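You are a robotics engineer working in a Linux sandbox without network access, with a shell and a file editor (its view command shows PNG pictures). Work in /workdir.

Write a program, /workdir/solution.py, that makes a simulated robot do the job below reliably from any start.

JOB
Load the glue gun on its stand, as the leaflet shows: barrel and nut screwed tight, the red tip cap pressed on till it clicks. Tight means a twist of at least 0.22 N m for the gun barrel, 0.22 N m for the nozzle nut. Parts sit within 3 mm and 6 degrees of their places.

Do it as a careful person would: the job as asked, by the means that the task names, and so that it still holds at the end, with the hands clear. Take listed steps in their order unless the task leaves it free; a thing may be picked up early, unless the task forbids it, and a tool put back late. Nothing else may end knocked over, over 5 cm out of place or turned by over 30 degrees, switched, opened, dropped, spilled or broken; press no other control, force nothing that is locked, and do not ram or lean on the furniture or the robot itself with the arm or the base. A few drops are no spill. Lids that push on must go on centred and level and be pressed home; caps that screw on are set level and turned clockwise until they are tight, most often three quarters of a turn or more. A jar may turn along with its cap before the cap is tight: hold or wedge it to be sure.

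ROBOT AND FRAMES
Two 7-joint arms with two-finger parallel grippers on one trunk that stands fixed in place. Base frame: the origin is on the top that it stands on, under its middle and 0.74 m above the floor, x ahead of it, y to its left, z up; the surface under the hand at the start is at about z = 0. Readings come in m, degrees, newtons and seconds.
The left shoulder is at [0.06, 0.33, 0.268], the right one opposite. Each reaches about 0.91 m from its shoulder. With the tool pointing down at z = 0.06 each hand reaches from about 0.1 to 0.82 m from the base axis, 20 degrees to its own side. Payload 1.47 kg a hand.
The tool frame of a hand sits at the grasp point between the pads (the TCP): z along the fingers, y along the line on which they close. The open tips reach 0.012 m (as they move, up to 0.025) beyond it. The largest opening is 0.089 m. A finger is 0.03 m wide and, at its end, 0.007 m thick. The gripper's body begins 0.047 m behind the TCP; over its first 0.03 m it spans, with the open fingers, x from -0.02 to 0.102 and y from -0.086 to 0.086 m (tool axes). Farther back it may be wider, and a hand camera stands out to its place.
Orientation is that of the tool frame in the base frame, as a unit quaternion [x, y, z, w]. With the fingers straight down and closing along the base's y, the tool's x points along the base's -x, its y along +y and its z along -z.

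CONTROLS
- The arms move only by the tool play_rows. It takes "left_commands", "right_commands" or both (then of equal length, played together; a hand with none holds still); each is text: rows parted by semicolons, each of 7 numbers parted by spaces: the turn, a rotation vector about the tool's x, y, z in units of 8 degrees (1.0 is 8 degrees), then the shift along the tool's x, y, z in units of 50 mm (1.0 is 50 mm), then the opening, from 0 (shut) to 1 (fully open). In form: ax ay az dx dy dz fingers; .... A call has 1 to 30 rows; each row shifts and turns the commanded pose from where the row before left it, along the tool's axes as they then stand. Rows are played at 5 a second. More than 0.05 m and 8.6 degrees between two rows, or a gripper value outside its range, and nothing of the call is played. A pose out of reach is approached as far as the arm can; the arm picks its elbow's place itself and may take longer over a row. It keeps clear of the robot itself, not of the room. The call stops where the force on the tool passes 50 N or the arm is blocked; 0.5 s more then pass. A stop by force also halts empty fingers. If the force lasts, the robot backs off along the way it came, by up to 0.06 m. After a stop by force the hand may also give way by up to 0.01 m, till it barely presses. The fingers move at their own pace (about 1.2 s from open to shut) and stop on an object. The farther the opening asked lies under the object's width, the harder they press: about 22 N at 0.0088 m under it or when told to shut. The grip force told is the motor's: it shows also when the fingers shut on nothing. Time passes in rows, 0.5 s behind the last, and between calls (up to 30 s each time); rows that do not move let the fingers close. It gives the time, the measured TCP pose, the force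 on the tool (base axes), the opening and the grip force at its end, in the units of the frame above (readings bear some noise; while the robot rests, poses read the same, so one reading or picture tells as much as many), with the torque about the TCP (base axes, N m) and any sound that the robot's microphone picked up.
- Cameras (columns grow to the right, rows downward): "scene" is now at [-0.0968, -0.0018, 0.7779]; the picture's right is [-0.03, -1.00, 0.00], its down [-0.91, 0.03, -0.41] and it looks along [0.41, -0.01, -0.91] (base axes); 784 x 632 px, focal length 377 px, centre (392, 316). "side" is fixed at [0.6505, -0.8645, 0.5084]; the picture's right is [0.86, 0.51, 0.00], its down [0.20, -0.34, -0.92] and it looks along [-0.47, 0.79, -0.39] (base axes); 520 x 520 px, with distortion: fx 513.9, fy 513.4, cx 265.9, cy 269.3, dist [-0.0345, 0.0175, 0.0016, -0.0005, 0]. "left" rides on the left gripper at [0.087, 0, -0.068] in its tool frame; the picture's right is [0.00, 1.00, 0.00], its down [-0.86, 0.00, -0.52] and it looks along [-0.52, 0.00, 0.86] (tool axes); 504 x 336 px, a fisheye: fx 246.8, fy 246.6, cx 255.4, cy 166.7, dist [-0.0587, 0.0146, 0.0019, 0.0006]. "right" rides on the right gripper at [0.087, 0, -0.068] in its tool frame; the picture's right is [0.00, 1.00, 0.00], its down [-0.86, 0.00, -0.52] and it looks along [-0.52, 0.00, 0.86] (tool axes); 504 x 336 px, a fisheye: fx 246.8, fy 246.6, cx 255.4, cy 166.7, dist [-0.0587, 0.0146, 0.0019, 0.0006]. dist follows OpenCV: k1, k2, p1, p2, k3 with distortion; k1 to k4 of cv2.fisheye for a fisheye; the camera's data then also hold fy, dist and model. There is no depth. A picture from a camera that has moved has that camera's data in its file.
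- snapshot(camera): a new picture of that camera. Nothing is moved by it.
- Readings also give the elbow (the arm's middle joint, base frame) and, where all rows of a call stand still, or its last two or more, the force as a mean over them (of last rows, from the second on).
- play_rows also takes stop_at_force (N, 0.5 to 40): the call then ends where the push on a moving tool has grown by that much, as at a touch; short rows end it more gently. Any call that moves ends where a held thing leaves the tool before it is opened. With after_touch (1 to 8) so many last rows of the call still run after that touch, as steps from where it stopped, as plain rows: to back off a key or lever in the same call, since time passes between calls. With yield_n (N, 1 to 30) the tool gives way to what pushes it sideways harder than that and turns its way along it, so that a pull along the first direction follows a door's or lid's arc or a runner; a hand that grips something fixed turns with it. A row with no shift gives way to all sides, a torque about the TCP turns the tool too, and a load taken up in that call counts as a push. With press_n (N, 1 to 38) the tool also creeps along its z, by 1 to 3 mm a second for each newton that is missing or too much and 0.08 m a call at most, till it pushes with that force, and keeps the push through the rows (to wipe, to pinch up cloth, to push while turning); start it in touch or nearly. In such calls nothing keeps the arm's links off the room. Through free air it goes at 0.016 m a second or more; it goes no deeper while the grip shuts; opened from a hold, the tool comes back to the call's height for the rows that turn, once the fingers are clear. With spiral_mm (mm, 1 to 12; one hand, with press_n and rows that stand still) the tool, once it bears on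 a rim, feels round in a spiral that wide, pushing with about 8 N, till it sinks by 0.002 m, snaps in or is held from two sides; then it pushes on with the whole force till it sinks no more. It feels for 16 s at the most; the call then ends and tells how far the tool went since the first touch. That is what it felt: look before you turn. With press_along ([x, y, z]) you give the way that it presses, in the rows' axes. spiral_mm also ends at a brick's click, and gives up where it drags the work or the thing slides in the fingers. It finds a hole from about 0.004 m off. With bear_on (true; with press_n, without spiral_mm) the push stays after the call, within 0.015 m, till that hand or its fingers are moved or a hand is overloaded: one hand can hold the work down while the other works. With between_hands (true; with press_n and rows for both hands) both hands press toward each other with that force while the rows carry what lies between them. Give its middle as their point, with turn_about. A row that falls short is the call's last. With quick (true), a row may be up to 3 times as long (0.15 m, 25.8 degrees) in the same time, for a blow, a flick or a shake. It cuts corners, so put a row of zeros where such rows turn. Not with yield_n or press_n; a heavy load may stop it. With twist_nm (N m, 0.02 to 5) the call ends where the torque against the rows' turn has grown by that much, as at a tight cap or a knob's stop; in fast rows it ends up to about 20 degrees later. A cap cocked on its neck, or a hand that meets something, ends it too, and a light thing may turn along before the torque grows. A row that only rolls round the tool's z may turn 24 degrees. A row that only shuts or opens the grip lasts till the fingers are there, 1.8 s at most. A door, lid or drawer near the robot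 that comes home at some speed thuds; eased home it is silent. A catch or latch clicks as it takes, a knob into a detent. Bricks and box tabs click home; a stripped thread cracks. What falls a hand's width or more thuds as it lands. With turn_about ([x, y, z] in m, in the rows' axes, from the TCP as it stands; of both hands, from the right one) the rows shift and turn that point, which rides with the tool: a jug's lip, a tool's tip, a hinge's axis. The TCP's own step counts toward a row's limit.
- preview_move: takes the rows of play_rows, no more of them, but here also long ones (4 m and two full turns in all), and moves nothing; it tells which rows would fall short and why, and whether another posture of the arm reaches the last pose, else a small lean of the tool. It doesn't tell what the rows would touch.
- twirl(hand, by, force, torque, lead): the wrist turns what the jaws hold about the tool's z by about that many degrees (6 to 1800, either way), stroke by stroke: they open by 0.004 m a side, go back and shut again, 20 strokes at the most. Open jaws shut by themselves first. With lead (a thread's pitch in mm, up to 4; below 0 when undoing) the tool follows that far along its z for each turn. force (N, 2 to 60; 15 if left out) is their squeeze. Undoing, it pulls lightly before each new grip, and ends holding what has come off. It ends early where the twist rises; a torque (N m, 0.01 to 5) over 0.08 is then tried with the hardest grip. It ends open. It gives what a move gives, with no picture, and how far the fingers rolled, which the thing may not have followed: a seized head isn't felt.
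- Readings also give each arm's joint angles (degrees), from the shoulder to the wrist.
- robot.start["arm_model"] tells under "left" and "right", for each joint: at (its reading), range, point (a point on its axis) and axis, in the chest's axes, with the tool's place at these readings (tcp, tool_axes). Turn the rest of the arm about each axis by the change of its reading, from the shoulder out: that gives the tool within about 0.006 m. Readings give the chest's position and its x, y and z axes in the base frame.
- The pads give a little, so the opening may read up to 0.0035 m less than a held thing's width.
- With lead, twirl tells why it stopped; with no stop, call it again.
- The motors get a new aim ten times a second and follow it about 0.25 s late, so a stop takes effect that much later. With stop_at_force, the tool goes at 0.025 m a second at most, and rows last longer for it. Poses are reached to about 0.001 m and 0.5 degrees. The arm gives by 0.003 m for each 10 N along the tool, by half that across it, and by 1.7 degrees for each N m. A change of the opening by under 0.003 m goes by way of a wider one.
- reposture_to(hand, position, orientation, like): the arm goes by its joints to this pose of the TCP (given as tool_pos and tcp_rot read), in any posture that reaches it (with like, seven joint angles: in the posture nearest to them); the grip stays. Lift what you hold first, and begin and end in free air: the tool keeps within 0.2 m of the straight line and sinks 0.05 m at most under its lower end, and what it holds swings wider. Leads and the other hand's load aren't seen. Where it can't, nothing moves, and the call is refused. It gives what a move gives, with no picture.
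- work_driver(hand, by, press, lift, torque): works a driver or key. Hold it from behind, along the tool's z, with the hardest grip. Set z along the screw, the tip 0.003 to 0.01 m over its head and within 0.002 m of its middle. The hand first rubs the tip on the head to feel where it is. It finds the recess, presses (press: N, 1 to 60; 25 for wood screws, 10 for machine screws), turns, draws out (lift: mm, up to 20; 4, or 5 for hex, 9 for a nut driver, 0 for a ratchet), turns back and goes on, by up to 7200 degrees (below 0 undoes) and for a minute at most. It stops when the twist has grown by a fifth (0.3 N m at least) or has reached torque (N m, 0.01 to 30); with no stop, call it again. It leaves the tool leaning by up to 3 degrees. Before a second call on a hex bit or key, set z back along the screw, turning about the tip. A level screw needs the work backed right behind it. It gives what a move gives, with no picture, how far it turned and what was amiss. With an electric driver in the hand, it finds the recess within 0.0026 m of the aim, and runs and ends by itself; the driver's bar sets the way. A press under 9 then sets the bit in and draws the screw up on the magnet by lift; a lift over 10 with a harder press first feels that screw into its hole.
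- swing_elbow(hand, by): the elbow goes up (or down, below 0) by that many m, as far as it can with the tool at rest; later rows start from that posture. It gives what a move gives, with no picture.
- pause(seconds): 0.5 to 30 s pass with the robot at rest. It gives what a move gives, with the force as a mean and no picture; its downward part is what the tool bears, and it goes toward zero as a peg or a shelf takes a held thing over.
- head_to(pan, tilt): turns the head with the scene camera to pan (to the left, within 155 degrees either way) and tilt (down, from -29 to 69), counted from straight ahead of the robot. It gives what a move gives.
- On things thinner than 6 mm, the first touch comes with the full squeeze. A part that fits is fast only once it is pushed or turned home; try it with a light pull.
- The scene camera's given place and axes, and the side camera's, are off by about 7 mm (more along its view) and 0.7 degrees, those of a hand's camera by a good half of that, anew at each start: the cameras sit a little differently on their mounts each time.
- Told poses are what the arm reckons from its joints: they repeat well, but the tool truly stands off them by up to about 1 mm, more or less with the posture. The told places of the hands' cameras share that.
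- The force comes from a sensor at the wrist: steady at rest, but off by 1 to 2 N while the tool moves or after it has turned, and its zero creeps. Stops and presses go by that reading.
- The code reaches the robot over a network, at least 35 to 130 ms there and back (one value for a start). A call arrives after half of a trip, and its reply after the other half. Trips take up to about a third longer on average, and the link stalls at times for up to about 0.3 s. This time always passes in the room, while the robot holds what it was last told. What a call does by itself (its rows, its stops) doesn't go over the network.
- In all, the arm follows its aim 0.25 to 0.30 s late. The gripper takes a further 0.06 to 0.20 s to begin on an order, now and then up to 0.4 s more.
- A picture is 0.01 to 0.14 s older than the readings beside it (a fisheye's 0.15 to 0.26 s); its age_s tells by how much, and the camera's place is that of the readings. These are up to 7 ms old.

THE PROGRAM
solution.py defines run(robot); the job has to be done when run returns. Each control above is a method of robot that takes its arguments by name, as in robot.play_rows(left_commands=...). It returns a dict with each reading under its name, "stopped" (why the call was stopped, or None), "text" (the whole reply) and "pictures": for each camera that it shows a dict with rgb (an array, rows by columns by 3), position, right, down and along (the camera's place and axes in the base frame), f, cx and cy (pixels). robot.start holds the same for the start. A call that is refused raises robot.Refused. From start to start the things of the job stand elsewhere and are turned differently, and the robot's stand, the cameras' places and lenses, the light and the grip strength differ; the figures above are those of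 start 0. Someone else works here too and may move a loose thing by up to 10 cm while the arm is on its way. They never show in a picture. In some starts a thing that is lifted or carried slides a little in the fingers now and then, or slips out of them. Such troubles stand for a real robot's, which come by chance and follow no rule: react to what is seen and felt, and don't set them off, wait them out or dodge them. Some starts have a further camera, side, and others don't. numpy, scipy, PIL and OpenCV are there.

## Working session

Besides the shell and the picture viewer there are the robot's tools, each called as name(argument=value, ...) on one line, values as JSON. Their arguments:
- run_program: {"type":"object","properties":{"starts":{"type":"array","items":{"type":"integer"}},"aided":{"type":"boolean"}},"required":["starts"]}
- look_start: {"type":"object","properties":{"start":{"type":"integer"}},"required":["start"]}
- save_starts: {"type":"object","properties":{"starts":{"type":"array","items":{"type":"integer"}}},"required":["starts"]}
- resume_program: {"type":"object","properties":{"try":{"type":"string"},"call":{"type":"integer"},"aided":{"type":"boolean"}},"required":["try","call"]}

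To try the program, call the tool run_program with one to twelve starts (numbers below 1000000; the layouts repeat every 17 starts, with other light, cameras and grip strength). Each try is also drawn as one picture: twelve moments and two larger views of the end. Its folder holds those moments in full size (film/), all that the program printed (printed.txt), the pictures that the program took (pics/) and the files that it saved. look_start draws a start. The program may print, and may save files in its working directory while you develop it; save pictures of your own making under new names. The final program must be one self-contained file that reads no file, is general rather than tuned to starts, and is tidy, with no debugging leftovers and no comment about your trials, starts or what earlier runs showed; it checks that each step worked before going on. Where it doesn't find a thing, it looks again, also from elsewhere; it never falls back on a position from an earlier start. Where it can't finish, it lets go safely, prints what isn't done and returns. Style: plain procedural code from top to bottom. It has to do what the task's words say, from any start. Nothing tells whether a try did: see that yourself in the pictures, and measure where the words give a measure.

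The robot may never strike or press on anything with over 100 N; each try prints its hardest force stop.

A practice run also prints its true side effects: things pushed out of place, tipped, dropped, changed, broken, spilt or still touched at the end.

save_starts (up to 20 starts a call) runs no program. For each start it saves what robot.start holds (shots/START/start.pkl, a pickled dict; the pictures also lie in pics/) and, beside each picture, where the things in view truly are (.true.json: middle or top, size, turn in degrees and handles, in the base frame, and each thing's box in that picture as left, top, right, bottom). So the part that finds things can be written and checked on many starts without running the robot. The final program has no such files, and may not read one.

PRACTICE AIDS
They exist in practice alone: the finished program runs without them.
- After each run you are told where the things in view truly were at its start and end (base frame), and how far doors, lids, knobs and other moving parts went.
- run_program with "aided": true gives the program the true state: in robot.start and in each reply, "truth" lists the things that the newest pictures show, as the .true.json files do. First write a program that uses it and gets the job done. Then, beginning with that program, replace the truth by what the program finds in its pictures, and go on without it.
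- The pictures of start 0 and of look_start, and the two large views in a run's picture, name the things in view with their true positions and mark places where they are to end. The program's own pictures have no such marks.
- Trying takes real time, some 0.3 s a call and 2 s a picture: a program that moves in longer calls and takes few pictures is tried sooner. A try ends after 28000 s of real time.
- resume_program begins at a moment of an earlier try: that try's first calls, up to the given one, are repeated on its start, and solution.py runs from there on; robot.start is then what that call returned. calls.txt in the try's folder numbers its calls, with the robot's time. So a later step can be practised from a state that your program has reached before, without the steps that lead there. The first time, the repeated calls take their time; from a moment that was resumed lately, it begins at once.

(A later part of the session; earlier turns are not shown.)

```bash
cd /workdir && wc -l src/*.py && cat src/a_head.py
```

```text
  151 src/a_head.py
   55 src/b2_find.py
  388 src/b_vision.py
  306 src/c_motion.py
  467 src/d_main.py
 1367 total
"""Loads the glue gun on its stand: disc, cartridge, barrel, seal, nozzle, nut, tip cap.

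Every part is a body of revolution. It is found by matching its outline and colour in the
pictures, taken from above, looked at in the fingers, lowered onto the gun's axis by touch and
looked at again in its place. Lengths are in metres and angles in degrees, unless marked mm.
"""
import itertools

import cv2
import numpy as np
from scipy.optimize import least_squares
from scipy.spatial.transform import Rotation

X, Y, Z = np.eye(3)
MM = 0.001

# In mm. outline: (radius, height) from the foot up. rings: further circles that show as edges.
# knurl: heights at which ribs run along it. dip: by how many degrees it points down when it lies.
SHAPES = {
    'stand': dict(colour='blue', outline=[(28, 8), (28, 38), (22, 38), (22, 52)]),
    'disc': dict(colour='yellow', outline=[(16.8, 0), (17.1, 17)], rings=[(5.5, 0)]),
    'cartridge': dict(colour='cream', outline=[(20.1, 0), (19.9, 74), (6.4, 74), (6.2, 102)],
                      rings=[(20, 57.7), (20, 64.2), (18, 0)]),
    'barrel': dict(colour='grey', rings=[(7.7, 99.7), (22.5, 0)], knurl=(3, 8, 12, 17),
                   outline=[(27.2, 0), (27.2, 19.5), (26, 19.5), (26, 89.7), (12, 89.7), (12, 99.7)]),
    'seal': dict(colour='green', outline=[(11.2, 0), (11.2, 6)], bore=6.5),
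    'nozzle': dict(colour='pale', rings=[(7, 0)], dip=7,
                   outline=[(11, 0), (11, 9.5), (6.3, 9.5), (6.3, 44.5), (3.1, 54.5), (3, 66.5)]),
    'nut': dict(colour='black', outline=[(16.6, 0), (16.3, 28.3)], rings=[(6.2, 28.3), (12.5, 0)]),
    'cap': dict(colour='red', outline=[(6.6, 0), (6.6, 19)], rings=[(3.3, 0)]),
}
# In mm. width: between the pads. hold: the stretch of the part's axis that they may cover. tips: where
# on it the finger tips go. The first grip is for mounting; the others get a fallen part out of a corner.
GRIPS = {
    'disc': [dict(width=34, hold=(0, 17), tips=3), dict(width=17.5, hold=(0, 17), tips=8.5, ends=True)],
    'cartridge': [dict(width=39.5, hold=(0, 73), tips=46), dict(width=12.5, hold=(75, 102), tips=92)],
    'barrel': [dict(width=51.5, hold=(20, 89), tips=60), dict(width=24, hold=(91, 100), tips=107)],
    'seal': [dict(width=21.5, hold=(0, 6), tips=1), dict(width=6, hold=(0, 6), tips=3, ends=True)],
    'nozzle': [dict(width=12.2, hold=(11, 44), tips=18)],
    'nut': [dict(width=34, hold=(0, 28), tips=6), dict(width=29, hold=(0, 28), tips=14, ends=True)],
    'cap': [dict(width=13.6, hold=(0, 19), tips=3), dict(width=19.5, hold=(0, 19), tips=9.5, ends=True)],
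}
# In mm, in the leaflet's order. over: top of what the part goes over. rest: where its foot stops when
# it is lowered. seat: where its foot ends.
STEPS = {
    'disc': dict(over=64, rest=52, seat=52),
    'cartridge': dict(over=70, rest=52, seat=52),
    'barrel': dict(over=154, rest=47.5, seat=41),
    'seal': dict(over=154, rest=141, seat=141),
    'nozzle': dict(over=154, rest=147, seat=147),
    'nut': dict(over=215, rest=140.5, seat=132),
    'cap': dict(over=215, rest=203, seat=203),
}
SCREWED = ('barrel', 'nut')
TIGHT, SNUG = 0.3, 0.4                    # N m
TOUCH = 3                                 # N
THREAD_LEAD = 2                           # mm
SURE, LIKELY = 0.5, 0.4                   # scores from which a part counts as seen, or as still there
SCREWS = np.array([[54, 39, 9], [54, -39, 9], [-54, -39, 9], [-54, 39, 9]]) * MM
PLATE = np.array([65, 50, 8]) * MM        # the stand's foot: half length, half width, height
INLET = np.array([0, 42, 23]) * MM        # the middle of the stand's brass air inlet
RACK = np.array([53.5, 21, 12]) * MM      # half length, half width, height
RACK_PEG = 27.5 * MM                      # from the rack's middle to each of its pegs
RACK_POST = 24 * MM                       # height of the shoulder that the seal's peg has
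BOARD_HALF, BOARD_LENGTH, BOARD_LEAN = 0.21, 0.297, 28
WALL_BEHIND = 0.2                         # from the leaflet's lower edge
TILE = 0.06
SHOULDER = {'left': np.array([0.06, 0.33, 0.268]), 'right': np.array([0.06, -0.33, 0.268])}
FULL_OPEN, PAD_HALF = 0.0887, 0.015
PLAY = 0.007                              # between an open finger and its part
PITCHES = (-66, 41)                       # between these the hand and its camera clear the table
SPANS = (0.165, 0.6)                      # shoulder to wrist; any nearer and the elbow swings out
CAMERA_PLACE = np.array([0.087, 0, -0.0675])
CAMERA_AXES = np.array([[0, -0.8559, -0.5172], [1, 0, 0], [0, -0.5172, 0.8559]])


# ---------------------------------------------------------------- geometry

def unit(v):
    return v / (np.linalg.norm(v, axis=-1, keepdims=True) + 1e-12)


def turn(axis, degrees):
    return Rotation.from_rotvec(np.asarray(axis) * np.radians(degrees)).as_matrix()


def heading(v):
    return np.degrees(np.arctan2(v[1], v[0]))


def wrap(degrees):
    return (degrees + 180) % 360 - 180


def at_height(p, z):
    return np.array([p[0], p[1], z])


def grid(*ranges):
    return np.stack(np.meshgrid(*ranges, indexing='ij'), -1).reshape(-1, len(ranges))


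def outline_of(name):
    return np.array(SHAPES[name]['outline']) * MM


def length_of(name):
    return outline_of(name)[-1, 1]


def radius_of(name):
    return outline_of(name)[:, 0].max()


def middle_of(body):
    return body['foot'] + body['axis'] * length_of(body['name']) / 2


def body_at(name, middle, axis):
    return dict(name=name, foot=middle - axis * length_of(name) / 2, axis=axis)


def body_points(body):
    ring = unit(grid([-1, 0, 1], [-1, 0, 1], [-1, 0, 1]))
    ring = unit(ring - np.outer(ring @ body['axis'], body['axis']))
    return np.vstack([body['foot'] + height * body['axis'] + radius * ring for radius, height in outline_of(body['name'])])


def block(place, top, radius=0, yaw=0, half=(0, 0)):
    """An obstacle that stands on the table: a box, grown sideways by a radius."""
    return [place[0], place[1], np.cos(np.radians(yaw)), np.sin(np.radians(yaw)), *half, radius, top]


def gaps(points, blocks):
    """The distance of each point from each block; below zero inside it."""
    x, y, cosine, sine, half_length, half_width, radius, top = np.transpose(blocks)
    dx, dy = points[:, :1] - x, points[:, 1:2] - y
    along, across = np.abs(dx * cosine + dy * sine) - half_length, np.abs(dy * cosine - dx * sine) - half_width
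    beside = np.hypot(np.maximum(along, 0), np.maximum(across, 0)) + np.minimum(np.maximum(along, across), 0) - radius
    return np.maximum(beside, points[:, 2:] - top)


def tip_reach(width):
    """How far the finger tips stand beyond the TCP; the fingers swing on 55 mm links."""
    return np.sqrt(0.055 ** 2 - (width / 2 - 0.0089) ** 2) - 0.030


def board_points(yaw, flat):
    """Points (across, up) of the leaflet, from the middle of its lower edge."""
    return np.asarray(flat) @ (turn(Z, yaw) @ turn(X, 90 - BOARD_LEAN))[:, :2].T
```

```bash
cd /workdir && cat src/b_vision.py src/b2_find.py
```

```text
# ---------------------------------------------------------------- pictures

def project(view, points):
    q = (points - view['eye']) @ view['axes']
    if view['dist'] is None:
        scale = 1 / np.maximum(q[..., 2], 0.02)
    else:
        off = np.hypot(q[..., 0], q[..., 1]) + 1e-9
        angle = np.arctan2(off, q[..., 2])
        scale = angle * np.polyval(view['dist'], angle * angle) / off
    return q[..., :2] * scale[..., None] * view['focal'] + view['centre']


def sample(image, pixels):
    return cv2.remap(image, pixels.astype(np.float32), None, cv2.INTER_LINEAR)


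def camera_of(picture):
    fisheye = picture.get('model') == 'fisheye'
    return dict(rgb=np.asarray(picture['rgb'], np.float32), eye=np.array(picture['position']),
                axes=np.column_stack([picture['right'], picture['down'], picture['along']]),
                focal=np.float32([picture['f'], picture.get('fy', picture['f'])]),
                centre=np.float32([picture['cx'], picture['cy']]), blocks=np.zeros((0, 8)),
                dist=np.float32([*picture['dist'][::-1], 1]) if fisheye else None)


def ramp(value, low, high):
    return np.clip((value - low) / (high - low), 0, 1)


def add_maps(view, free, table_points):
    """Adds edge directions and colour shares, both measured against the bare table."""
    view['free'] = free.astype(np.float32)
    pixels = project(view, table_points)[None]
    pixels = pixels[:, sample(view['free'], pixels)[0] > 0.9]
    if pixels.shape[1] < 10:
        pixels = np.argwhere(free)[None, ::97, ::-1]
    rgb = cv2.GaussianBlur(view['rgb'], (0, 0), 0.7)
    level = np.log(rgb / np.median(sample(rgb, pixels)[0], axis=0) * 0.9 + 0.1)
    light = level.mean(axis=2)
    red, blue = level[..., 0] - level[..., 1], level[..., 2] - level[..., 1]
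    tint = np.hypot(red, blue)
    warm = cv2.GaussianBlur(red / 2 - blue, (0, 0), 0.7)
    gleam = ramp(cv2.morphologyEx(light, cv2.MORPH_TOPHAT, np.ones((13, 13) if view['dist'] is None else (35, 35))), 0.1, 0.25)
    view['light'] = light
    colours = dict(
        blue=ramp(blue - red, 0.4, 0.8) * ramp(blue, 0.1, 0.25),
        yellow=ramp(-blue, 0.35, 0.7) * ramp(-red, -0.6, -0.4) * ramp(red, -0.15, 0),
        red=ramp(red, 0.4, 0.7),
        green=ramp(-red, 0.12, 0.35) * ramp(-blue, 0.04, 0.2),
        black=ramp(-light, 0.4, 0.7) * ramp(-tint, -0.4, -0.25),
        cream=ramp(warm, 0.025, 0.065) * ramp(-tint, -0.35, -0.2) * ramp(light, -0.7, -0.4),
        pale=np.maximum(ramp(warm, 0.01, 0.035), 0.6 * gleam) * ramp(-tint, -0.2, -0.12) * ramp(light, -0.7, -0.4),
        table=ramp(-np.abs(warm), -0.035, -0.02) * ramp(-np.abs(light), -0.6, -0.4),
        grey=ramp(-tint, -0.2, -0.1) * ramp(-warm, -0.08, -0.04))
    ink = cv2.morphologyEx(light, cv2.MORPH_BLACKHAT, np.ones((7, 7))) > 0.09
    paper = cv2.morphologyEx(colours['cream'] ** 2 * (light > -0.2), cv2.MORPH_CLOSE, np.ones((9, 9)))
    colours['print'] = cv2.morphologyEx(ink * paper, cv2.MORPH_CLOSE, np.ones((31, 31))) if view['dist'] is None else paper
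    view['colours'] = {name: share * view['free'] for name, share in colours.items()}
    du = cv2.Scharr(level, cv2.CV_32F, 1, 0) / 32
    dv = cv2.Scharr(level, cv2.CV_32F, 0, 1) / 32
    tensor = np.dstack([(du * du).sum(2), (du * dv).sum(2), (dv * dv).sum(2)])
    energy = tensor[..., 0] + tensor[..., 2]
    grain = 6 * np.median(sample(energy, pixels)) + 2e-4
    strongest = cv2.GaussianBlur(cv2.dilate(energy, np.ones((3, 3))), (0, 0), 0.8)
    view['edges'] = np.dstack([tensor * (free / (strongest + grain))[..., None], free]).astype(np.float32)
    view['busy'] = cv2.dilate(np.float32(energy * free > 2 * grain), np.ones((7, 7)))
    return view


def arm_joints(model, angles):
    """Places of an arm's joints and its TCP in the chest's axes."""
    points = np.array(model['point'] + [model['tcp']])
    axes = unit(np.array(model['axis']))
    for i, change in enumerate(np.subtract(angles, model['at'])):
        rotation = turn(axes[i], change)
        points[i:] = (points[i:] - points[i]) @ rotation.T + points[i]
        axes[i:] = axes[i:] @ rotation.T
    return points


def scene_view(picture, reading, arm_model):
    """The head camera's picture, with the robot's own body masked."""
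    view = camera_of(picture)
    limbs = [([0, 0, 0], [0, 0, 0.03], 0.05), ([0.035, 0, 0.08], [-0.03, 0, 0.08], 0.028)]
    for hand in SHOULDER:
        joints = arm_joints(arm_model[hand], reading[hand + '_joint angles']) + reading['chest position']
        chain = [at_height(joints[0], 0.01), *joints]
        limbs += [(a, b, 0.06) for a, b in zip(chain, chain[1:])]
    free = np.ones(view['rgb'].shape[:2], np.uint8)
    ball = unit(grid([-1, 0, 1], [-1, 0, 1], [-1, 0, 1]))
    for a, b, radius in limbs:
        hull = cv2.convexHull(project(view, np.vstack([a + ball * radius, b + ball * radius])).astype(np.int32))
        cv2.fillConvexPoly(free, hull, 0)
    return add_maps(view, free, grid(np.arange(0.08, 0.36, 0.01), np.arange(-0.22, 0.22, 0.01), [0]))


def hand_view(picture, reading, hand, mount, leaflet):
    """A hand camera's picture, with the fingers masked. mount corrects the camera's told place."""
    view = camera_of(picture)
    view['tool_axes'] = view['axes'] @ CAMERA_AXES.T
    view['tcp'] = np.array(reading[hand + '_tool_pos'])
    view.update(mounted(view, mount))
    width = reading[hand + '_gripper_width']
    tip, half = tip_reach(width), width / 2
    rows, columns = np.indices(view['rgb'].shape[:2])
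    free = (np.hypot(columns - view['centre'][0], rows - view['centre'][1]) < 0.98 * view['focal'][0]).astype(np.uint8)
    blocks = [grid([-0.015, 0.015], [half, half + 0.008], [tip, tip - 0.06]),
              grid([-0.015, 0.015], [half, half + 0.015], [tip - 0.02, tip - 0.06]),
              grid([-0.015, 0.018], [half, half + 0.024], [tip - 0.04, tip - 0.07]),
              grid([-0.015, 0.018], [half, half + 0.06], [tip - 0.055, tip - 0.08])]
    for block, side in itertools.product(blocks, (1, -1)):
        corners = (block * [1, side, 1]) @ view['tool_axes'].T + view['tcp']
        cv2.fillConvexPoly(free, cv2.convexHull(project(view, corners).round().astype(np.int32)), 0)
    free[int(0.915 * len(free)):] = 0
    free = cv2.erode(free, np.ones((3, 3)))
    span = np.linspace(-1, 1, 31) * (0.08 + 0.3 * view['tcp'][2])
    table = at_height(view['tcp'], 0) + grid(span, span, [0])
    outward = np.linalg.norm(table - leaflet['foot'] / 2, axis=1)
    surely_table = (outward < max(0.35, np.median(outward))) & ~behind_leaflet(leaflet, table, view['eye'])
    return add_maps(view, free, table[surely_table])


def mounted(view, mount):
    return dict(view, eye=view['tcp'] + view['tool_axes'] @ (CAMERA_PLACE + mount[:3]),
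                axes=view['tool_axes'] @ Rotation.from_rotvec(mount[3:]).as_matrix() @ CAMERA_AXES)


def behind_leaflet(leaflet, points, eye):
    """Which points the leaflet hides from the eye, or lie beyond its back."""
    axes = turn(Z, leaflet['yaw']) @ turn(X, 90 - BOARD_LEAN)
    local, origin = (points - leaflet['foot']) @ axes, (eye - leaflet['foot']) @ axes
    crossing = local + (origin - local) * (local[:, 2:] / (local[:, 2:] - origin[2] + 1e-9))
    hidden = (local[:, 2] < 0.004) & (np.abs(crossing[:, 0]) < BOARD_HALF + 0.005)
    depth = (points - leaflet['foot']) @ turn(Z, leaflet['yaw'])[:, 1]
    return hidden | (depth > WALL_BEHIND) | ((depth > 0) & (np.abs(local[:, 0]) < BOARD_HALF))


# ---------------------------------------------------------------- matching shapes

def hidden_by(body, points, eye):
    outline = outline_of(body['name'])
    steps = np.arange(0.0015, outline[-1, 1] + 0.03, 0.002)[:, None, None]
    path = points + steps * unit(eye - points) - body['foot']
    height = path @ body['axis']
    radius = np.sqrt(np.maximum((path * path).sum(-1) - height ** 2, 0))
    wall = np.interp(height, outline[:, 1], outline[:, 0], left=0, right=0) - 0.0004
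    return (radius < wall).any(axis=0)


def body_edges(body, eye, toward, side):
    """Points and tangents of a body's rims and of its outline as an eye sees it."""
    shape, outline = SHAPES[body['name']], outline_of(body['name'])
    foot, axis = body['foot'], body['axis']
    spacing = max(radius_of(body['name']), length_of(body['name']) / 3) / 7

    def circle(radius, height):
        angle = np.linspace(0, 2 * np.pi, 2 * int(np.pi * radius / spacing) + 2, endpoint=False)[:, None]
        return (foot + height * axis + radius * (np.cos(angle) * toward + np.sin(angle) * side),
                np.cos(angle) * side - np.sin(angle) * toward)

    if 'bore' in shape:
        tube = (outline[0, 0] - shape['bore'] * MM) / 2
        core, tangents = circle(outline[0, 0] - tube, outline[-1, 1] / 2)
        out = tube * unit(np.cross(tangents, core - eye))
        return np.vstack([core + out, core - out]), np.vstack([tangents, tangents])
    pieces = [circle(radius, height) for radius, height in [*outline, *np.array(shape.get('rings', [])) * MM]]
    above, distance = (eye - foot) @ axis, (eye - foot) @ toward + 1e-9
    for (r0, h0), (r1, h1) in zip(outline, outline[1:]):
        cosine = (r0 + (r1 - r0) * (above - h0) / (h1 - h0)) / distance if h1 > h0 else 1
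        for sign in (1, -1) if abs(cosine) < 1 else ():
            out = cosine * toward + sign * np.sqrt(1 - cosine ** 2) * side
            a, b = foot + h0 * axis + r0 * out, foot + h1 * axis + r1 * out
            line = np.linspace(a, b, int((h1 - h0) / spacing) + 3)[1:-1]
            pieces.append((line, np.tile(unit(b - a), (len(line), 1))))
    for height in shape.get('knurl', ()) if abs(above) < distance < 0.35 else ():
        band = circle(outline[0, 0], height * MM)[0]
        pieces.append((band, np.tile(axis, (len(band), 1))))
    points, tangents = (np.vstack(part) for part in zip(*pieces))
    seen = ~hidden_by(body, points, eye)
    return points[seen], tangents[seen]


def body_pattern(body, eye):
    """What a body shows to an eye: edge points with tangents, points on it and points round it."""
    shape, outline = SHAPES[body['name']], outline_of(body['name'])
    foot, axis = body['foot'], body['axis']
    side = unit(np.cross(axis, eye - foot))
    toward = np.cross(side, axis)
    points, tangents = body_edges(body, eye, toward, side)

    height, angle = grid(np.linspace(outline[0, 1], outline[-1, 1], 8)[1:-1], np.arange(8) * np.pi / 4).T
    radius = np.interp(height, outline[:, 1], outline[:, 0])
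    radius = (radius + shape['bore'] * MM) / 2 if 'bore' in shape else 0.65 * radius
    inside = foot + np.outer(height, axis) + np.outer(radius * np.cos(angle), toward) + np.outer(radius * np.sin(angle), side)

    sight = unit(middle_of(body) - eye)
    angle = np.linspace(0, 2 * np.pi, 25)[:, None]
    outward = np.cos(angle) * side + np.sin(angle) * np.cross(sight, side)
    hull = points[(unit(points - eye) @ outward.T).argmax(axis=0)] + 0.005 * outward
    run = np.r_[0, np.cumsum(np.linalg.norm(np.diff(hull, axis=0), axis=1))]
    around = np.column_stack([np.interp(np.linspace(0, run[-1], 32), run, hull[:, k]) for k in range(3)])
    return dict(points=points, tangents=tangents, inside=inside, around=around, colour=body.get('colour', shape['colour']))


def line_pattern(lines, spacing, inside, around, colour):
    points = [np.linspace(a, b, int(np.linalg.norm(b - a) / spacing) + 3)[1:-1] for a, b in lines]
    tangents = [np.tile(unit(p[-1] - p[0]), (len(p), 1)) for p in points]
    return dict(points=np.vstack(points), tangents=np.vstack(tangents), inside=inside, around=around, colour=colour)


def match(view, pattern, shifts):
    """How well a pattern's edges and colour fit the picture at each of the shifts; about 1 where they do.

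    Faint colours count for more. Grey is the table's colour too, so there it takes light and shade.
    """
    points, colour = pattern['points'], pattern['colour']
    tu, tv = unit(project(view, points + pattern['tangents'] * MM) - project(view, points)).T
    weights = np.column_stack([tv * tv - tu * tu, -4 * tu * tv, tu * tu - tv * tv])
    found = sample(view['edges'], project(view, points + shifts[:, None]))
    edges = (found[..., :3] * weights).sum(axis=(1, 2)) / np.maximum(found[..., 3].sum(axis=1), 0.6 * len(points))
    if colour == 'any':
        return 2.2 * edges
    pixels = project(view, pattern['inside'] + shifts[:, None])
    inside = sample(view['colours'][colour], pixels).mean(axis=1) / np.maximum(sample(view['free'], pixels).mean(axis=1), 0.6)
    if colour == 'grey':
        return 2.2 * edges * ramp(inside, 0.2, 0.7) * ramp(sample(view['light'], pixels).std(axis=1), 0.04, 0.11)
    around = sample(view['colours'][colour], project(view, pattern['around'] + shifts[:, None])).mean(axis=1)
    return (1.5 if colour in ('pale', 'cream') else 1) * edges * ramp(inside, 0, 0.6) + 0.4 * (inside - around)


def fit(views, pattern_at, foot, directions, reach, step, finest):
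    """Slides a pattern along the directions, on ever finer grids. Gives its place and score."""
    while True:
        span = np.arange(-round(reach / step), round(reach / step) + 1) * step
        shifts = grid(*[span] * len(directions)) @ np.array(directions)
        scores = np.mean([match(view, pattern_at(foot, view['eye']), shifts) for view in views], axis=0)
        foot = foot + shifts[scores.argmax()]
        if step <= finest:
            return foot, scores.max()
        reach, step = step, step / 3


def fit_body(views, body, directions, reach, finest=0.0002):
    pixel = min(np.linalg.norm(middle_of(body) - view['eye']) / view['focal'][0] for view in views)
    foot, score = fit(views, lambda foot, eye: body_pattern(dict(body, foot=foot), eye),
                      body['foot'], directions, reach, min(reach / 2, max(1.3 * pixel, reach / 15)), finest)
    return dict(body, foot=foot, score=score)


def best_of(candidates):
    return max(candidates, key=lambda candidate: candidate['score'], default=dict(score=0))


def ranked(candidates):
    return sorted(candidates, key=lambda candidate: -candidate['score'])


def fit_turned(views, body, directions, pivots, angles=(12, 6, 3, 1.5)):
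    """Fits a body's turn about the pivots along with its place."""
    best = fit_body(views, body, directions, 0.003)
    for angle, pivot in itertools.product(angles, pivots):
        tries = [body_at(body['name'], middle_of(best), turn(pivot, by) @ best['axis']) for by in (angle, -angle)]
        best = best_of([best] + [fit_body(views, other, directions, 0.003) for other in tries])
    return best


def fit_fixture(views, pattern_of, guess, reach, yaws):
    """Fits the place and the turn of the leaflet or the rack."""
    fits = []
    for yaw in guess['yaw'] + np.array(yaws):
        foot, score = fit(views, lambda foot, eye: pattern_of(foot, yaw, eye), guess['foot'], [X, Y], reach, 0.0025, MM)
        fits.append(dict(foot=foot, yaw=yaw, score=score))
    return best_of(fits)


# ---------------------------------------------------------------- finding things in pictures

def leaflet_pattern(foot, yaw, eye=None):
    w, h = BOARD_HALF, BOARD_LENGTH
    lines = [[(-w, 0), (w, 0)], [(-w, h), (w, h)], [(-w, 0), (-w, h)], [(w, 0), (w, h)]]
    lines += [[(-w, up), (w, up)] for up in (0.090, 0.176, 0.263)]
    lines += [[(across, low), (across, 0.263)] for across, low in ((-0.1015, 0.09), (0, 0.01), (0.1015, 0.09))]
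    inside = board_points(yaw, grid(np.linspace(-0.19, 0.19, 8), np.linspace(0.02, 0.28, 6)))
    around = np.vstack([grid(np.linspace(-w, w, 12), [-0.02], [0]) @ turn(Z, yaw).T,
                        board_points(yaw, grid([-w - 0.025, w + 0.025], np.linspace(0.02, 0.28, 6))),
                        board_points(yaw, grid(np.linspace(-w, w, 6), [h + 0.025]))])
    return line_pattern(foot + board_points(yaw, lines), 0.015, foot + inside, foot + around, 'print')


def find_leaflet(view):
    """The leaflet is the pale, printed board. Gives the middle of its lower edge and its turn."""
    places = grid(np.arange(0.1, 0.85, 0.015), np.arange(-0.7, 0.7, 0.015), [0])
    guesses = []
    for yaw in range(-175, 0, 5):
        pattern = leaflet_pattern(np.zeros(3), yaw)
        inside, around = (sample(view['colours']['print'], project(view, pattern[key] + places[:, None])).mean(axis=1)
                          for key in ('inside', 'around'))
        guesses.append(dict(foot=places[(inside - around).argmax()], yaw=yaw, score=(inside - around).max()))
    return best_of(fit_fixture([view], leaflet_pattern, guess, 0.045, range(-2, 3)) for guess in ranked(guesses)[:5])


def tiles_showing(views, colour, height, leaflet, near=None, rings=2):
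    """Middles of the table's tiles over which some view shows edges and this colour."""
    tiles = grid(np.arange(-0.24, 0.85, TILE), np.arange(-0.78, 0.8, TILE), [0])
    if near is not None:
        tiles = at_height(near, 0) + grid(np.arange(-rings, rings + 1), np.arange(-rings, rings + 1), [0]) * TILE
    span = np.linspace(-0.5, 0.5, 21) * TILE
    offsets = grid(span, span, [0])
    showing = np.zeros(len(tiles), bool)
    for view in views:
        share = sample(view['colours'][colour] * view['busy'], project(view, tiles[:, None] + offsets + height * Z))
        table = sample(view['colours']['table'], project(view, tiles[:, None] + 2 * offsets))
        steep = np.linalg.norm(tiles - view['eye'], axis=1) < 2 * view['eye'][2]
        showing |= (share.sum(axis=1) > 2) & (table.mean(axis=1) > 0.2) & steep
    return tiles[showing & ((tiles - leaflet['foot']) @ turn(Z, leaflet['yaw'])[:, 1] < WALL_BEHIND)]


def rack_pattern(foot, yaw, eye):
    """The rack is black all over, so a side that faces the eye shows only its lower edge."""
    corners = np.array([[1, 1, 1], [1, -1, 1], [-1, -1, 1], [-1, 1, 1]])
    sides = np.stack([corners, np.roll(corners, -1, axis=0)], axis=1).astype(float)
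    outward = sides.mean(axis=1) * (X + Y)
    sides[(outward * ((eye - foot) @ turn(Z, yaw) - outward * RACK)).sum(axis=1) > 0, :, 2] = 0
    rim = np.linspace(sides[:, 0], sides[:, 1], 7)[1:-1].reshape(-1, 3)
    sides, inside, around = (foot + (points * (RACK + margin * (X + Y))) @ turn(Z, yaw).T
                             for points, margin in ((sides, 0), (rim, -0.004), (rim, 0.009)))
    return line_pattern(sides, 0.005, inside, around, 'black')


def share_seen(view, points, leaflet):
    """The share of the points that is in the picture and not behind the leaflet or some other thing."""
    blocks = view['blocks'][gaps(points.mean(axis=0)[None], view['blocks'])[0] > 0]
    sight = points + np.arange(0.01, 0.25, 0.01)[:, None, None] * unit(view['eye'] - points)
    screened = (gaps(sight.reshape(-1, 3), blocks) < 0).any(axis=1).reshape(-1, len(points)).any(axis=0)
    return np.mean(sample(view['free'], project(view, points)[None])[0] * ~screened * ~behind_leaflet(leaflet, points, view['eye']))


def seeing(views, points, leaflet, share=0.6):
    return [view for view in views if share_seen(view, points, leaflet) > share]


def find_rack(view, leaflet):
    rough = best_of(fit_fixture([view], rack_pattern, dict(foot=spot, yaw=leaflet['yaw']), TILE / 2, range(0, 180, 15))
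                    for spot in tiles_showing([view], 'black', RACK[2], leaflet))
    return fit_fixture([view], rack_pattern, rough, 0.005, range(-7, 8)) if rough['score'] else rough


def resting_poses(name, spot, fallen):
    """The ways a part can rest with its middle over a spot of the table."""
    half = length_of(name) / 2
    if fallen:
        lying = turn(Y, SHAPES[name].get('dip', 0)) @ X
        middle = at_height(spot, radius_of(name) * lying[0] + half * lying[2])
        poses = [body_at(name, middle, turn(Z, yaw) @ lying) for yaw in range(0, 360, 10 if half > 0.03 else 20)]
        return poses if name == 'seal' else poses + [body_at(name, at_height(spot, half), -Z)]
    if name == 'seal':
        leaning = [body_at(name, at_height(spot, RACK[2] + 0.008), turn(Z, yaw) @ turn(Y, 30) @ Z) for yaw in range(0, 360, 45)]
        return [body_at(name, at_height(spot, floor + half), Z) for floor in (0, RACK[2], RACK_POST)] + leaning
    return [body_at(name, at_height(spot, half), Z)]


def search(views, name, leaflet, fallen=False, near=None, rings=2, floor=0):
    """What looks most like this part over each tile of the table, roughly fitted, the best first."""
    height = floor + (RACK[2] if name == 'seal' else radius_of(name) if fallen else 0.6 * length_of(name))
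    found = []
    for tile in tiles_showing(views, SHAPES[name]['colour'], height, leaflet, near, rings):
        some = seeing(views, tile + grid([-0.02, 0, 0.02], [-0.02, 0, 0.02], [height]), leaflet, 0.3)
        poses = [dict(body, foot=body['foot'] + floor * Z) for body in resting_poses(name, tile, fallen) if some]
        found += ranked(fit_body(some, body, [X, Y], 0.55 * TILE, finest=0.003) for body in poses)[:4]
    return distinct(body for body in found if body['score'] > 0.15)


def distinct(bodies):
    """The best first, without those that repeat a better one."""
    kept = []
    for body in ranked(bodies):
        if all(np.linalg.norm(middle_of(body) - middle_of(other)) > 0.008 or body['axis'] @ other['axis'] < 0.7 for other in kept):
            kept.append(body)
    return kept


def refit(views, body, leaflet, reach=0.004):
    """Slides and turns a part on what it rests on, in those views that show it."""
    some = seeing(views, body_points(body), leaflet)
    body = fit_body(some, body, [X, Y], reach) if some else dict(body, score=0)
    return fit_turned(some, body, [X, Y], [Z], (6, 3, 1.5)) if body['score'] > 0.25 and abs(body['axis'][2]) < 0.5 else body


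# ---------------------------------------------------------------- calibrating on the stand

def screw_map(view, place, reach, step):
    """How much each spot round a place looks like a screw head: a dark socket in a bright ring."""
    span = np.arange(-round(reach / step), round(reach / step) + 1) * step
    spots = (place + grid(span, span, [0])).reshape(len(span), len(span), 3)
    pixels = project(view, spots)
    light = sample(view['light'], pixels)
    socket = cv2.GaussianBlur(light, (0, 0), 1.9 * MM / step) - cv2.GaussianBlur(light, (0, 0), 1.1 * MM / step)
    return spots, socket * cv2.erode(sample(view['free'], pixels), np.ones((9, 9)))


def sight_screws(views, stand):
    """Finds the stand's turn and, for each view and screw, the screw's pixel."""
    maps = [cv2.dilate(screw_map(view, at_height(stand, SCREWS[0, 2]), 0.11, MM / 2)[1], np.ones((11, 11)))
            for view in views]
    shifts = grid(np.arange(-35, 36), np.arange(-35, 36), [0]) * MM

    def scores_at(yaw):
        cells = ((0.11 + SCREWS @ turn(Z, yaw).T + shifts[:, None]) * 2 / MM).round().astype(int)
        return np.array([np.sort(socket[cells[..., 0], cells[..., 1]])[:, :2].sum(axis=1) for socket in maps])

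    yaw = max(range(180), key=lambda yaw: scores_at(yaw).max(axis=1).sum())
    marks = []
    for view, shift in zip(views, shifts[scores_at(yaw).argmax(axis=1)]):
        for screw in SCREWS:
            spots, socket = screw_map(view, stand + shift + turn(Z, yaw) @ screw, 0.0115, MM / 10)
            spots, socket = spots[65:-65, 65:-65].reshape(-1, 3), socket[65:-65, 65:-65].ravel()
            if socket.max() > 0.01:
                marks.append((view, screw, project(view, spots[socket.argmax()])))
    return yaw, marks


def solve_mount(views, stand):
    """Gives the camera's mounting error and the stand's pose, or None if the screws don't agree."""
    yaw, marks = sight_screws(views, stand)

    def misses(x):
        place, rotation = at_height(x[6:8], 0), turn(Z, x[8])
        seen = [project(mounted(view, x[:6]), place + rotation @ screw) - pixel for view, screw, pixel in marks]
        return np.concatenate([x[:3] / 0.05, x[3:6] / 0.05, *seen])

    x = np.r_[np.zeros(6), stand[:2], yaw]
    for loss in ('soft_l1', 'cauchy'):
        x = least_squares(misses, x, loss=loss, f_scale=0.4, x_scale='jac').x
    agreeing = (np.linalg.norm(misses(x)[6:].reshape(-1, 2), axis=1) < 1).sum()
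    foot = at_height(x[6:8], 0)

    def brass(yaw):
        inlet = foot + (INLET + grid([-0.002, 0.002], [-0.008, 0, 0.008], [0])) @ turn(Z, yaw).T
        return sum(sample(view['colours']['yellow'], project(mounted(view, x[:6]), inlet)[None]).sum() for view in views)

    return (x[:6], dict(foot=foot, yaw=max(x[8], x[8] + 180, key=brass))) if agreeing >= 15 else None
```

```bash
cd /workdir && cat src/c_motion.py
```

```text
# ---------------------------------------------------------------- keeping clear

def finger_points(width):
    """Points on the fingers in the tool frame."""
    half, tip, across = width / 2, tip_reach(width), np.linspace(-PAD_HALF, PAD_HALF, 5)
    return np.vstack([grid(across, [half, half + 0.008, -half, -half - 0.008], [tip, tip - 0.01]),
                      grid(across, [half, half + 0.016, -half, -half - 0.016], [tip - 0.02, tip - 0.04])])


def housing_points(width):
    """Points on the knuckles, the wrist and the camera in the tool frame."""
    out = width / 2 + np.array([0.025, 0.043])
    ring = unit(grid([-1, 0, 1], [-1, 0, 1], [0]))
    wrist = [(0.03, 0.047), (0.045, 0.1), (0.055, 0.16), (0.06, 0.22), (0.08, 0.29)]
    return np.vstack([grid([-0.018, 0, 0.018], [*out, *-out], [tip_reach(width) - 0.05, -0.06, -0.09]),
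                      *[ring * radius - back * Z for radius, back in wrist],
                      grid([0.075, 0.09, 0.108], [-0.022, 0, 0.022], [-0.058, -0.1]),
                      grid([0.055], [0], [-0.09]), grid([-0.057], [-0.028, 0, 0.028], [-0.075, -0.12])])


def gun_axis(job):
    """The foot of the gun's axis as the working arm reckons it."""
    return job['stand by'].get(job['hand'], job['stand'])['foot']


def from_gun(job, place):
    return np.linalg.norm((place - gun_axis(job))[:2])


def seated(job, name):
    return dict(name=name, foot=at_height(gun_axis(job), STEPS[name]['seat'] * MM), axis=Z)


def block_of(body):
    half = np.linalg.norm(body['axis'][:2]) * length_of(body['name']) / 2
    return block(middle_of(body), body_points(body)[:, 2].max(), radius_of(body['name']), heading(body['axis']), (half, 0))


def robot_blocks():
    columns = [block(shoulder, top, radius) for shoulder in SHOULDER.values() for top, radius in ((0.02, 0.063), (0.36, 0.055))]
    return [block([0, 0], 0.11, 0.05), block([-0.025, 0], 1, 0.035), *columns]


def plate_block(job):
    return block(job['stand']['foot'], PLATE[2], 0, job['stand']['yaw'], PLATE[:2])


def obstacles(job, skip=None):
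    """Everything on the table but the leaflet and the part to skip. A part that is lost may be on the gun."""
    stand, yaw, rack = job['stand']['foot'], job['stand']['yaw'], job['rack']
    blocks = [plate_block(job), block(stand + turn(Z, yaw) @ INLET, 0.031, 0, yaw, (0.007, 0.014)),
              block(stand, 0.04, 0.028), block(stand, 0.052, 0.022), block(stand, 0.064, 0.005),
              block(rack['foot'], RACK[2], 0, rack['yaw'], RACK[:2])]
    blocks += [block(rack['foot'] + turn(Z, rack['yaw']) @ X * along, 0.029, 0.0095) for along in (RACK_PEG, -RACK_PEG)]
    lost = [name for name in [job['step']] if name not in (None, skip, *job['loose']) and not job['held']]
    for name in job['fitted'] + lost:
        foot = STEPS[name]['seat' if name in job['fitted'] else 'over'] * MM
        blocks += [block(stand, foot + height, radius) for radius, height in outline_of(name)[1:]]
    blocks += [block_of(body) for name, body in job['loose'].items() if name != skip]
    return np.array(robot_blocks() + blocks)


def clearance(job, points, blocks):
    """The least distance of the points from the blocks, the leaflet and the wall behind it."""
    across, depth, up = ((points - job['leaflet']['foot']) @ turn(Z, job['leaflet']['yaw'])).T
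    lean = np.radians(BOARD_LEAN)
    from_board = np.max([up * np.sin(lean) - depth * np.cos(lean), np.abs(across) - BOARD_HALF,
                         up - BOARD_LENGTH * np.cos(lean)], axis=0)
    return min(gaps(points, blocks).min(), from_board.min(), WALL_BEHIND - depth.max())


# ---------------------------------------------------------------- moving

def command(job, control, **arguments):
    reply = job['now'] = getattr(job['robot'], control)(**arguments)
    job['heard'] += str(reply.get('heard', ''))
    return reply


def tool_axes(yaw, pitch=0, bank=0):
    """Fingers down, the hand's camera looking along yaw; pitch leans the fingers that way, bank across it."""
    return turn(Z, yaw) @ turn(X, bank) @ turn(Y, 180 - pitch)


def angles_of(axes):
    """Gives yaw, pitch and bank."""
    yaw, bank, tilt = Rotation.from_matrix(axes).as_euler('ZXY', degrees=True)
    return yaw, wrap(180 - tilt), bank


def easy_yaw(hand, place):
    """The yaw that leaves the wrist in the middle of its range; roll is counted from it."""
    return heading(SHOULDER[hand] - place)


def from_shoulder(hand, place):
    return np.linalg.norm((place - SHOULDER[hand])[:2])


def to_wrist(hand, place, axes):
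    """From the shoulder to the wrist joint, which lies behind the tool and is set off toward the shoulder."""
    behind = place - 0.247 * axes[:, 2] - SHOULDER[hand]
    return behind - 0.076 * unit(behind * (X + Y))


def within_reach(hand, place, nearest, farthest):
    """The spot of the table nearest to a place that lies so far from the hand's shoulder."""
    shoulder = at_height(SHOULDER[hand], 0)
    return shoulder + unit(at_height(place, 0) - shoulder) * np.clip(from_shoulder(hand, place), nearest, farthest)


def measured_pose(job):
    now, hand = job['now'], job['hand']
    return np.array(now[hand + '_tool_pos']), Rotation.from_quat(now[hand + '_tcp_rot']).as_matrix()


def measured_width(job):
    return job['now'][job['hand'] + '_gripper_width']


def rows_through(job, poses, longest, widest=8.4):
    (place, axes), rows = job['aim'], []
    for next_place, next_axes in poses:
        rotation = Rotation.from_matrix(axes.T @ next_axes).as_rotvec(degrees=True)
        count = int(max(np.linalg.norm(next_place - place) / longest, np.linalg.norm(rotation) / widest)) + 1
        for i in range(count):
            current = axes @ Rotation.from_rotvec(rotation * i / count, degrees=True).as_matrix()
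            shift = current.T @ (next_place - place) / count
            rows.append(' '.join('%.6f' % v for v in [*rotation / count / 8, *shift / 0.05, min(job['opening'] / FULL_OPEN, 1)]))
        place, axes = next_place, next_axes
    return rows


def move(job, poses, **options):
    """Takes the working hand through the poses. Gives whether it ran them to their end."""
    rows = rows_through(job, poses, 0.025 if job['held'] else 0.045)
    for first in range(0, len(rows), 30):
        commands = {job['hand'] + '_commands': '; '.join(rows[first:first + 30])}
        reply = command(job, 'play_rows', **commands, **options)
        if reply['stopped'] or 'out of reach' in reply['text']:
            break
    job['bumps'] += any(word in str(reply['stopped']) for word in ('blocked', 'limit'))
    place, axes = measured_pose(job)
    off = Rotation.from_matrix(axes.T @ poses[-1][1]).magnitude()
    job['aim'] = np.round(place, 3), axes if off > 0.008 or reply['stopped'] else poses[-1][1]
    return not reply['stopped'] and np.linalg.norm(place - poses[-1][0]) < 0.008 and off < 0.03


def set_opening(job, width):
    job['opening'] = width
    move(job, [job['aim']])


def move_straight(job, place, step=0.04, **options):
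    """Goes to a place in rows no longer than step, and comes to rest."""
    start, axes = job['aim']
    places = np.linspace(start, place, int(np.linalg.norm(place - start) / step) + 2)[1:]
    return move(job, [(spot, axes) for spot in [*places, place]], **options)


def lift(job, by, step=0.04, **options):
    return move_straight(job, job['aim'][0] + by * Z, step, **options)


def clear_height(job, poses, over_table):
    """The TCP's least height at which the hand and its load clear everything in these poses."""
    width = max(job['opening'], measured_width(job))
    points = np.vstack([finger_points(width), housing_points(width)] + [body_points(body) for body in [job['held']] if body])
    swept = np.vstack([points @ axes.T + at_height(place, 0) for place, axes in poses])
    height, blocks = over_table - swept[:, 2].min(), obstacles(job)
    wrists = np.array([to_wrist(job['hand'], at_height(place, 0), axes) for place, axes in poses])
    while height < 0.38 and (clearance(job, swept + height * Z, blocks) < 0.02
                             or np.linalg.norm(wrists + height * Z, axis=1).min() < SPANS[0] - 0.01):
        height += 0.01
    return height


def route(job, place, axes):
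    """Poses that lead up, across and down to a pose.

    A load is kept as low as the way allows. The empty hand passes over any part, wherever that may stand by now.
    """
    hand, (start, start_axes) = job['hand'], job['aim']
    first, last = np.array(angles_of(start_axes)), np.array(angles_of(axes))
    wrist = job['now'][hand + '_joint angles'][6] * (1 if hand == 'left' else -1)
    first[0] = wrist + wrap(first[0] - easy_yaw(hand, start) - wrist)
    last[0] = wrap(last[0] - easy_yaw(hand, place))
    nearest = min(0.25, from_shoulder(hand, start), from_shoulder(hand, place))
    count = min(int(max(np.linalg.norm((place - start)[:2]) / 0.04, np.abs(last - first).max() / 16)) + 2, 13)
    level = []
    for spot, (roll, pitch, bank) in zip(np.linspace(start, place, count), np.linspace(first, last, count)):
        spot = within_reach(hand, spot, nearest, 1)
        level.append((spot, tool_axes(easy_yaw(hand, spot) + roll, pitch, bank)))
    tallest = 0 if job['held'] else max([length_of(name) for name in STEPS if name not in job['fitted']], default=0)
    needed = np.array([start[2], *[clear_height(job, leg, tallest + 0.02) for leg in zip(level, level[1:])], place[2]])
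    heights = np.minimum(np.maximum.accumulate(needed), np.maximum.accumulate(needed[::-1])[::-1])
    return [(spot + height * Z, frame) for (spot, frame), *pair in zip(level, heights, heights[1:])
            for height in dict.fromkeys(pair)][1:]


def reachable(job, poses):
    rows = '; '.join(rows_through(job, poses, longest=1, widest=170))
    return 'would fall short' not in job['robot'].preview_move(**{job['hand'] + '_commands': rows})['text']


def travel(job, place, axes):
    """Goes to a pose and comes to rest there, with the elbow kept up and away from the wall."""
    hand = job['hand']
    if job['bumps'] > 2:
        raise RuntimeError('the arm keeps meeting something')
    if abs(unit(np.cross(Z, to_wrist(hand, *job['aim']))) @ (job['now'][hand + '_elbow'] - SHOULDER[hand])) > 0.15:
        command(job, 'swing_elbow', hand=hand, by=0.1)
    return move(job, route(job, place, axes) + [(place, axes)])


def reposture(job, place, roll):
    """Takes the arm by its joints to a pose with the fingers down and the elbow up."""
    hand = job['hand']
    sign = 1 if hand == 'right' else -1
    axes = tool_axes(easy_yaw(hand, place) + roll)
    like = [sign * heading(place - SHOULDER[hand]), -20, 0, 120, 0, 80, -sign * roll]
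    command(job, 'reposture_to', hand=hand, position=[float(v) for v in place], like=[float(v) for v in like],
            orientation=[float(v) for v in Rotation.from_matrix(axes).as_quat()])
    job['aim'] = measured_pose(job)


def park(job):
    """Folds the working arm above its own shoulder, out of the way and out of the head's view."""
    if job['hand']:
        if job['aim'][0][2] < 0.34:
            lift(job, 0.35 - job['aim'][0][2])
        reposture(job, at_height(SHOULDER[job['hand']], 0.55) + 0.18 * X, -90 if job['hand'] == 'left' else 90)
        job['hand'] = None


def select_hand(job, hand):
    job['hand'] = hand
    job['aim'], job['opening'] = measured_pose(job), FULL_OPEN


def work_with(job, hand):
    """Brings this hand over the stand; only one arm is out at a time."""
    if job['hand'] != hand:
        park(job)
        select_hand(job, hand)
        reposture(job, at_height(within_reach(hand, job['stand']['foot'], 0.28, 0.45), 0.36), 0)


def option(job, hand, place, axes, widths, blocks, cost=0):
    """A pose for a hand, with a cost for being cramped, twisted, at the end of its reach or near the other arm."""
    fingers = np.vstack([finger_points(width) for width in widths]) @ axes.T + place
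    housing = housing_points(max(widths)) @ axes.T + place
    room = min(clearance(job, fingers, blocks), clearance(job, housing, blocks) - 0.003, housing[:, 2].min())
    span = np.linalg.norm(to_wrist(hand, place, axes))
    to_other = min(from_shoulder(hand, point * [1, -1, 1]) for point in (place, place - 0.25 * axes[:, 2]))
    yaw, pitch, bank = angles_of(axes)
    cost += 0.03 / max(room, 0.003) + 5000 * max(0.004 - room, 0)
    cost += 800 * max(SPANS[0] - span, 0, span - SPANS[1]) + 200 * max(0.3 - to_other, 0)
    cost += (wrap(yaw - easy_yaw(hand, place)) / 110) ** 4 + (pitch / 60) ** 2 + (bank / 15) ** 2
    return dict(hand=hand, place=np.round(place, 3), axes=axes, cost=cost, room=room)


def choose(job, options):
    """Gives the cheapest option that the arm can follow, and brings out the hand for it."""
    options = [candidate for candidate in options if candidate['room'] > -0.003]
    for _ in range(40 if options else 0):
        best = min(options, key=lambda candidate: candidate['cost'] + 6 * (candidate['hand'] != job['hand']))
        opening = job['opening']
        work_with(job, best['hand'])
        job['opening'] = opening
        if reachable(job, route(job, best['place'], best['axes'])):
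            return best
        for other in options:
            if other['hand'] == best['hand']:
                apart = np.linalg.norm(other['axes'] - best['axes']) + 10 * np.linalg.norm(other['place'] - best['place'])
                other['cost'] += 20 * np.exp(-3 * apart) + 3 * (other['axes'][:, 2] @ best['axes'][:, 2] > 0.99)
    raise RuntimeError('neither hand gets there')


def look(job):
    hand = job['hand']
    picture = job['robot'].snapshot(camera=hand)['pictures'][hand]
    view = hand_view(picture, job['now'], hand, job['mount'].get(hand, np.zeros(6)), job['leaflet'])
    return dict(view, blocks=obstacles(job, job['step']))


def look_from_above(job, place, roll, height=0.2):
    """Takes a picture from over a place, or from as near to that as the arm gets."""
    hand = job['hand']
    job['opening'] = FULL_OPEN
    for inward, share in itertools.product((0, 0.05, 0.1, 0.15), (1, 0.5)):
        spot = within_reach(hand, place + inward * unit((gun_axis(job) - place) * (X + Y)), 0.22, 0.6)
        axes = tool_axes(easy_yaw(hand, spot) + roll * share)
        spot = at_height(spot, max(height, clear_height(job, [(spot, axes)], 0)))
        if spot[2] < 0.38 and reachable(job, route(job, spot, axes)):
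            travel(job, spot, axes)
            break
    return look(job)


def look_from_head(job):
    picture = job['robot'].snapshot(camera='scene')['pictures']['scene']
    view = scene_view(picture, job['now'], job['robot'].start['arm_model'])
    return dict(view, eye=view['eye'] + job['head error'])
```

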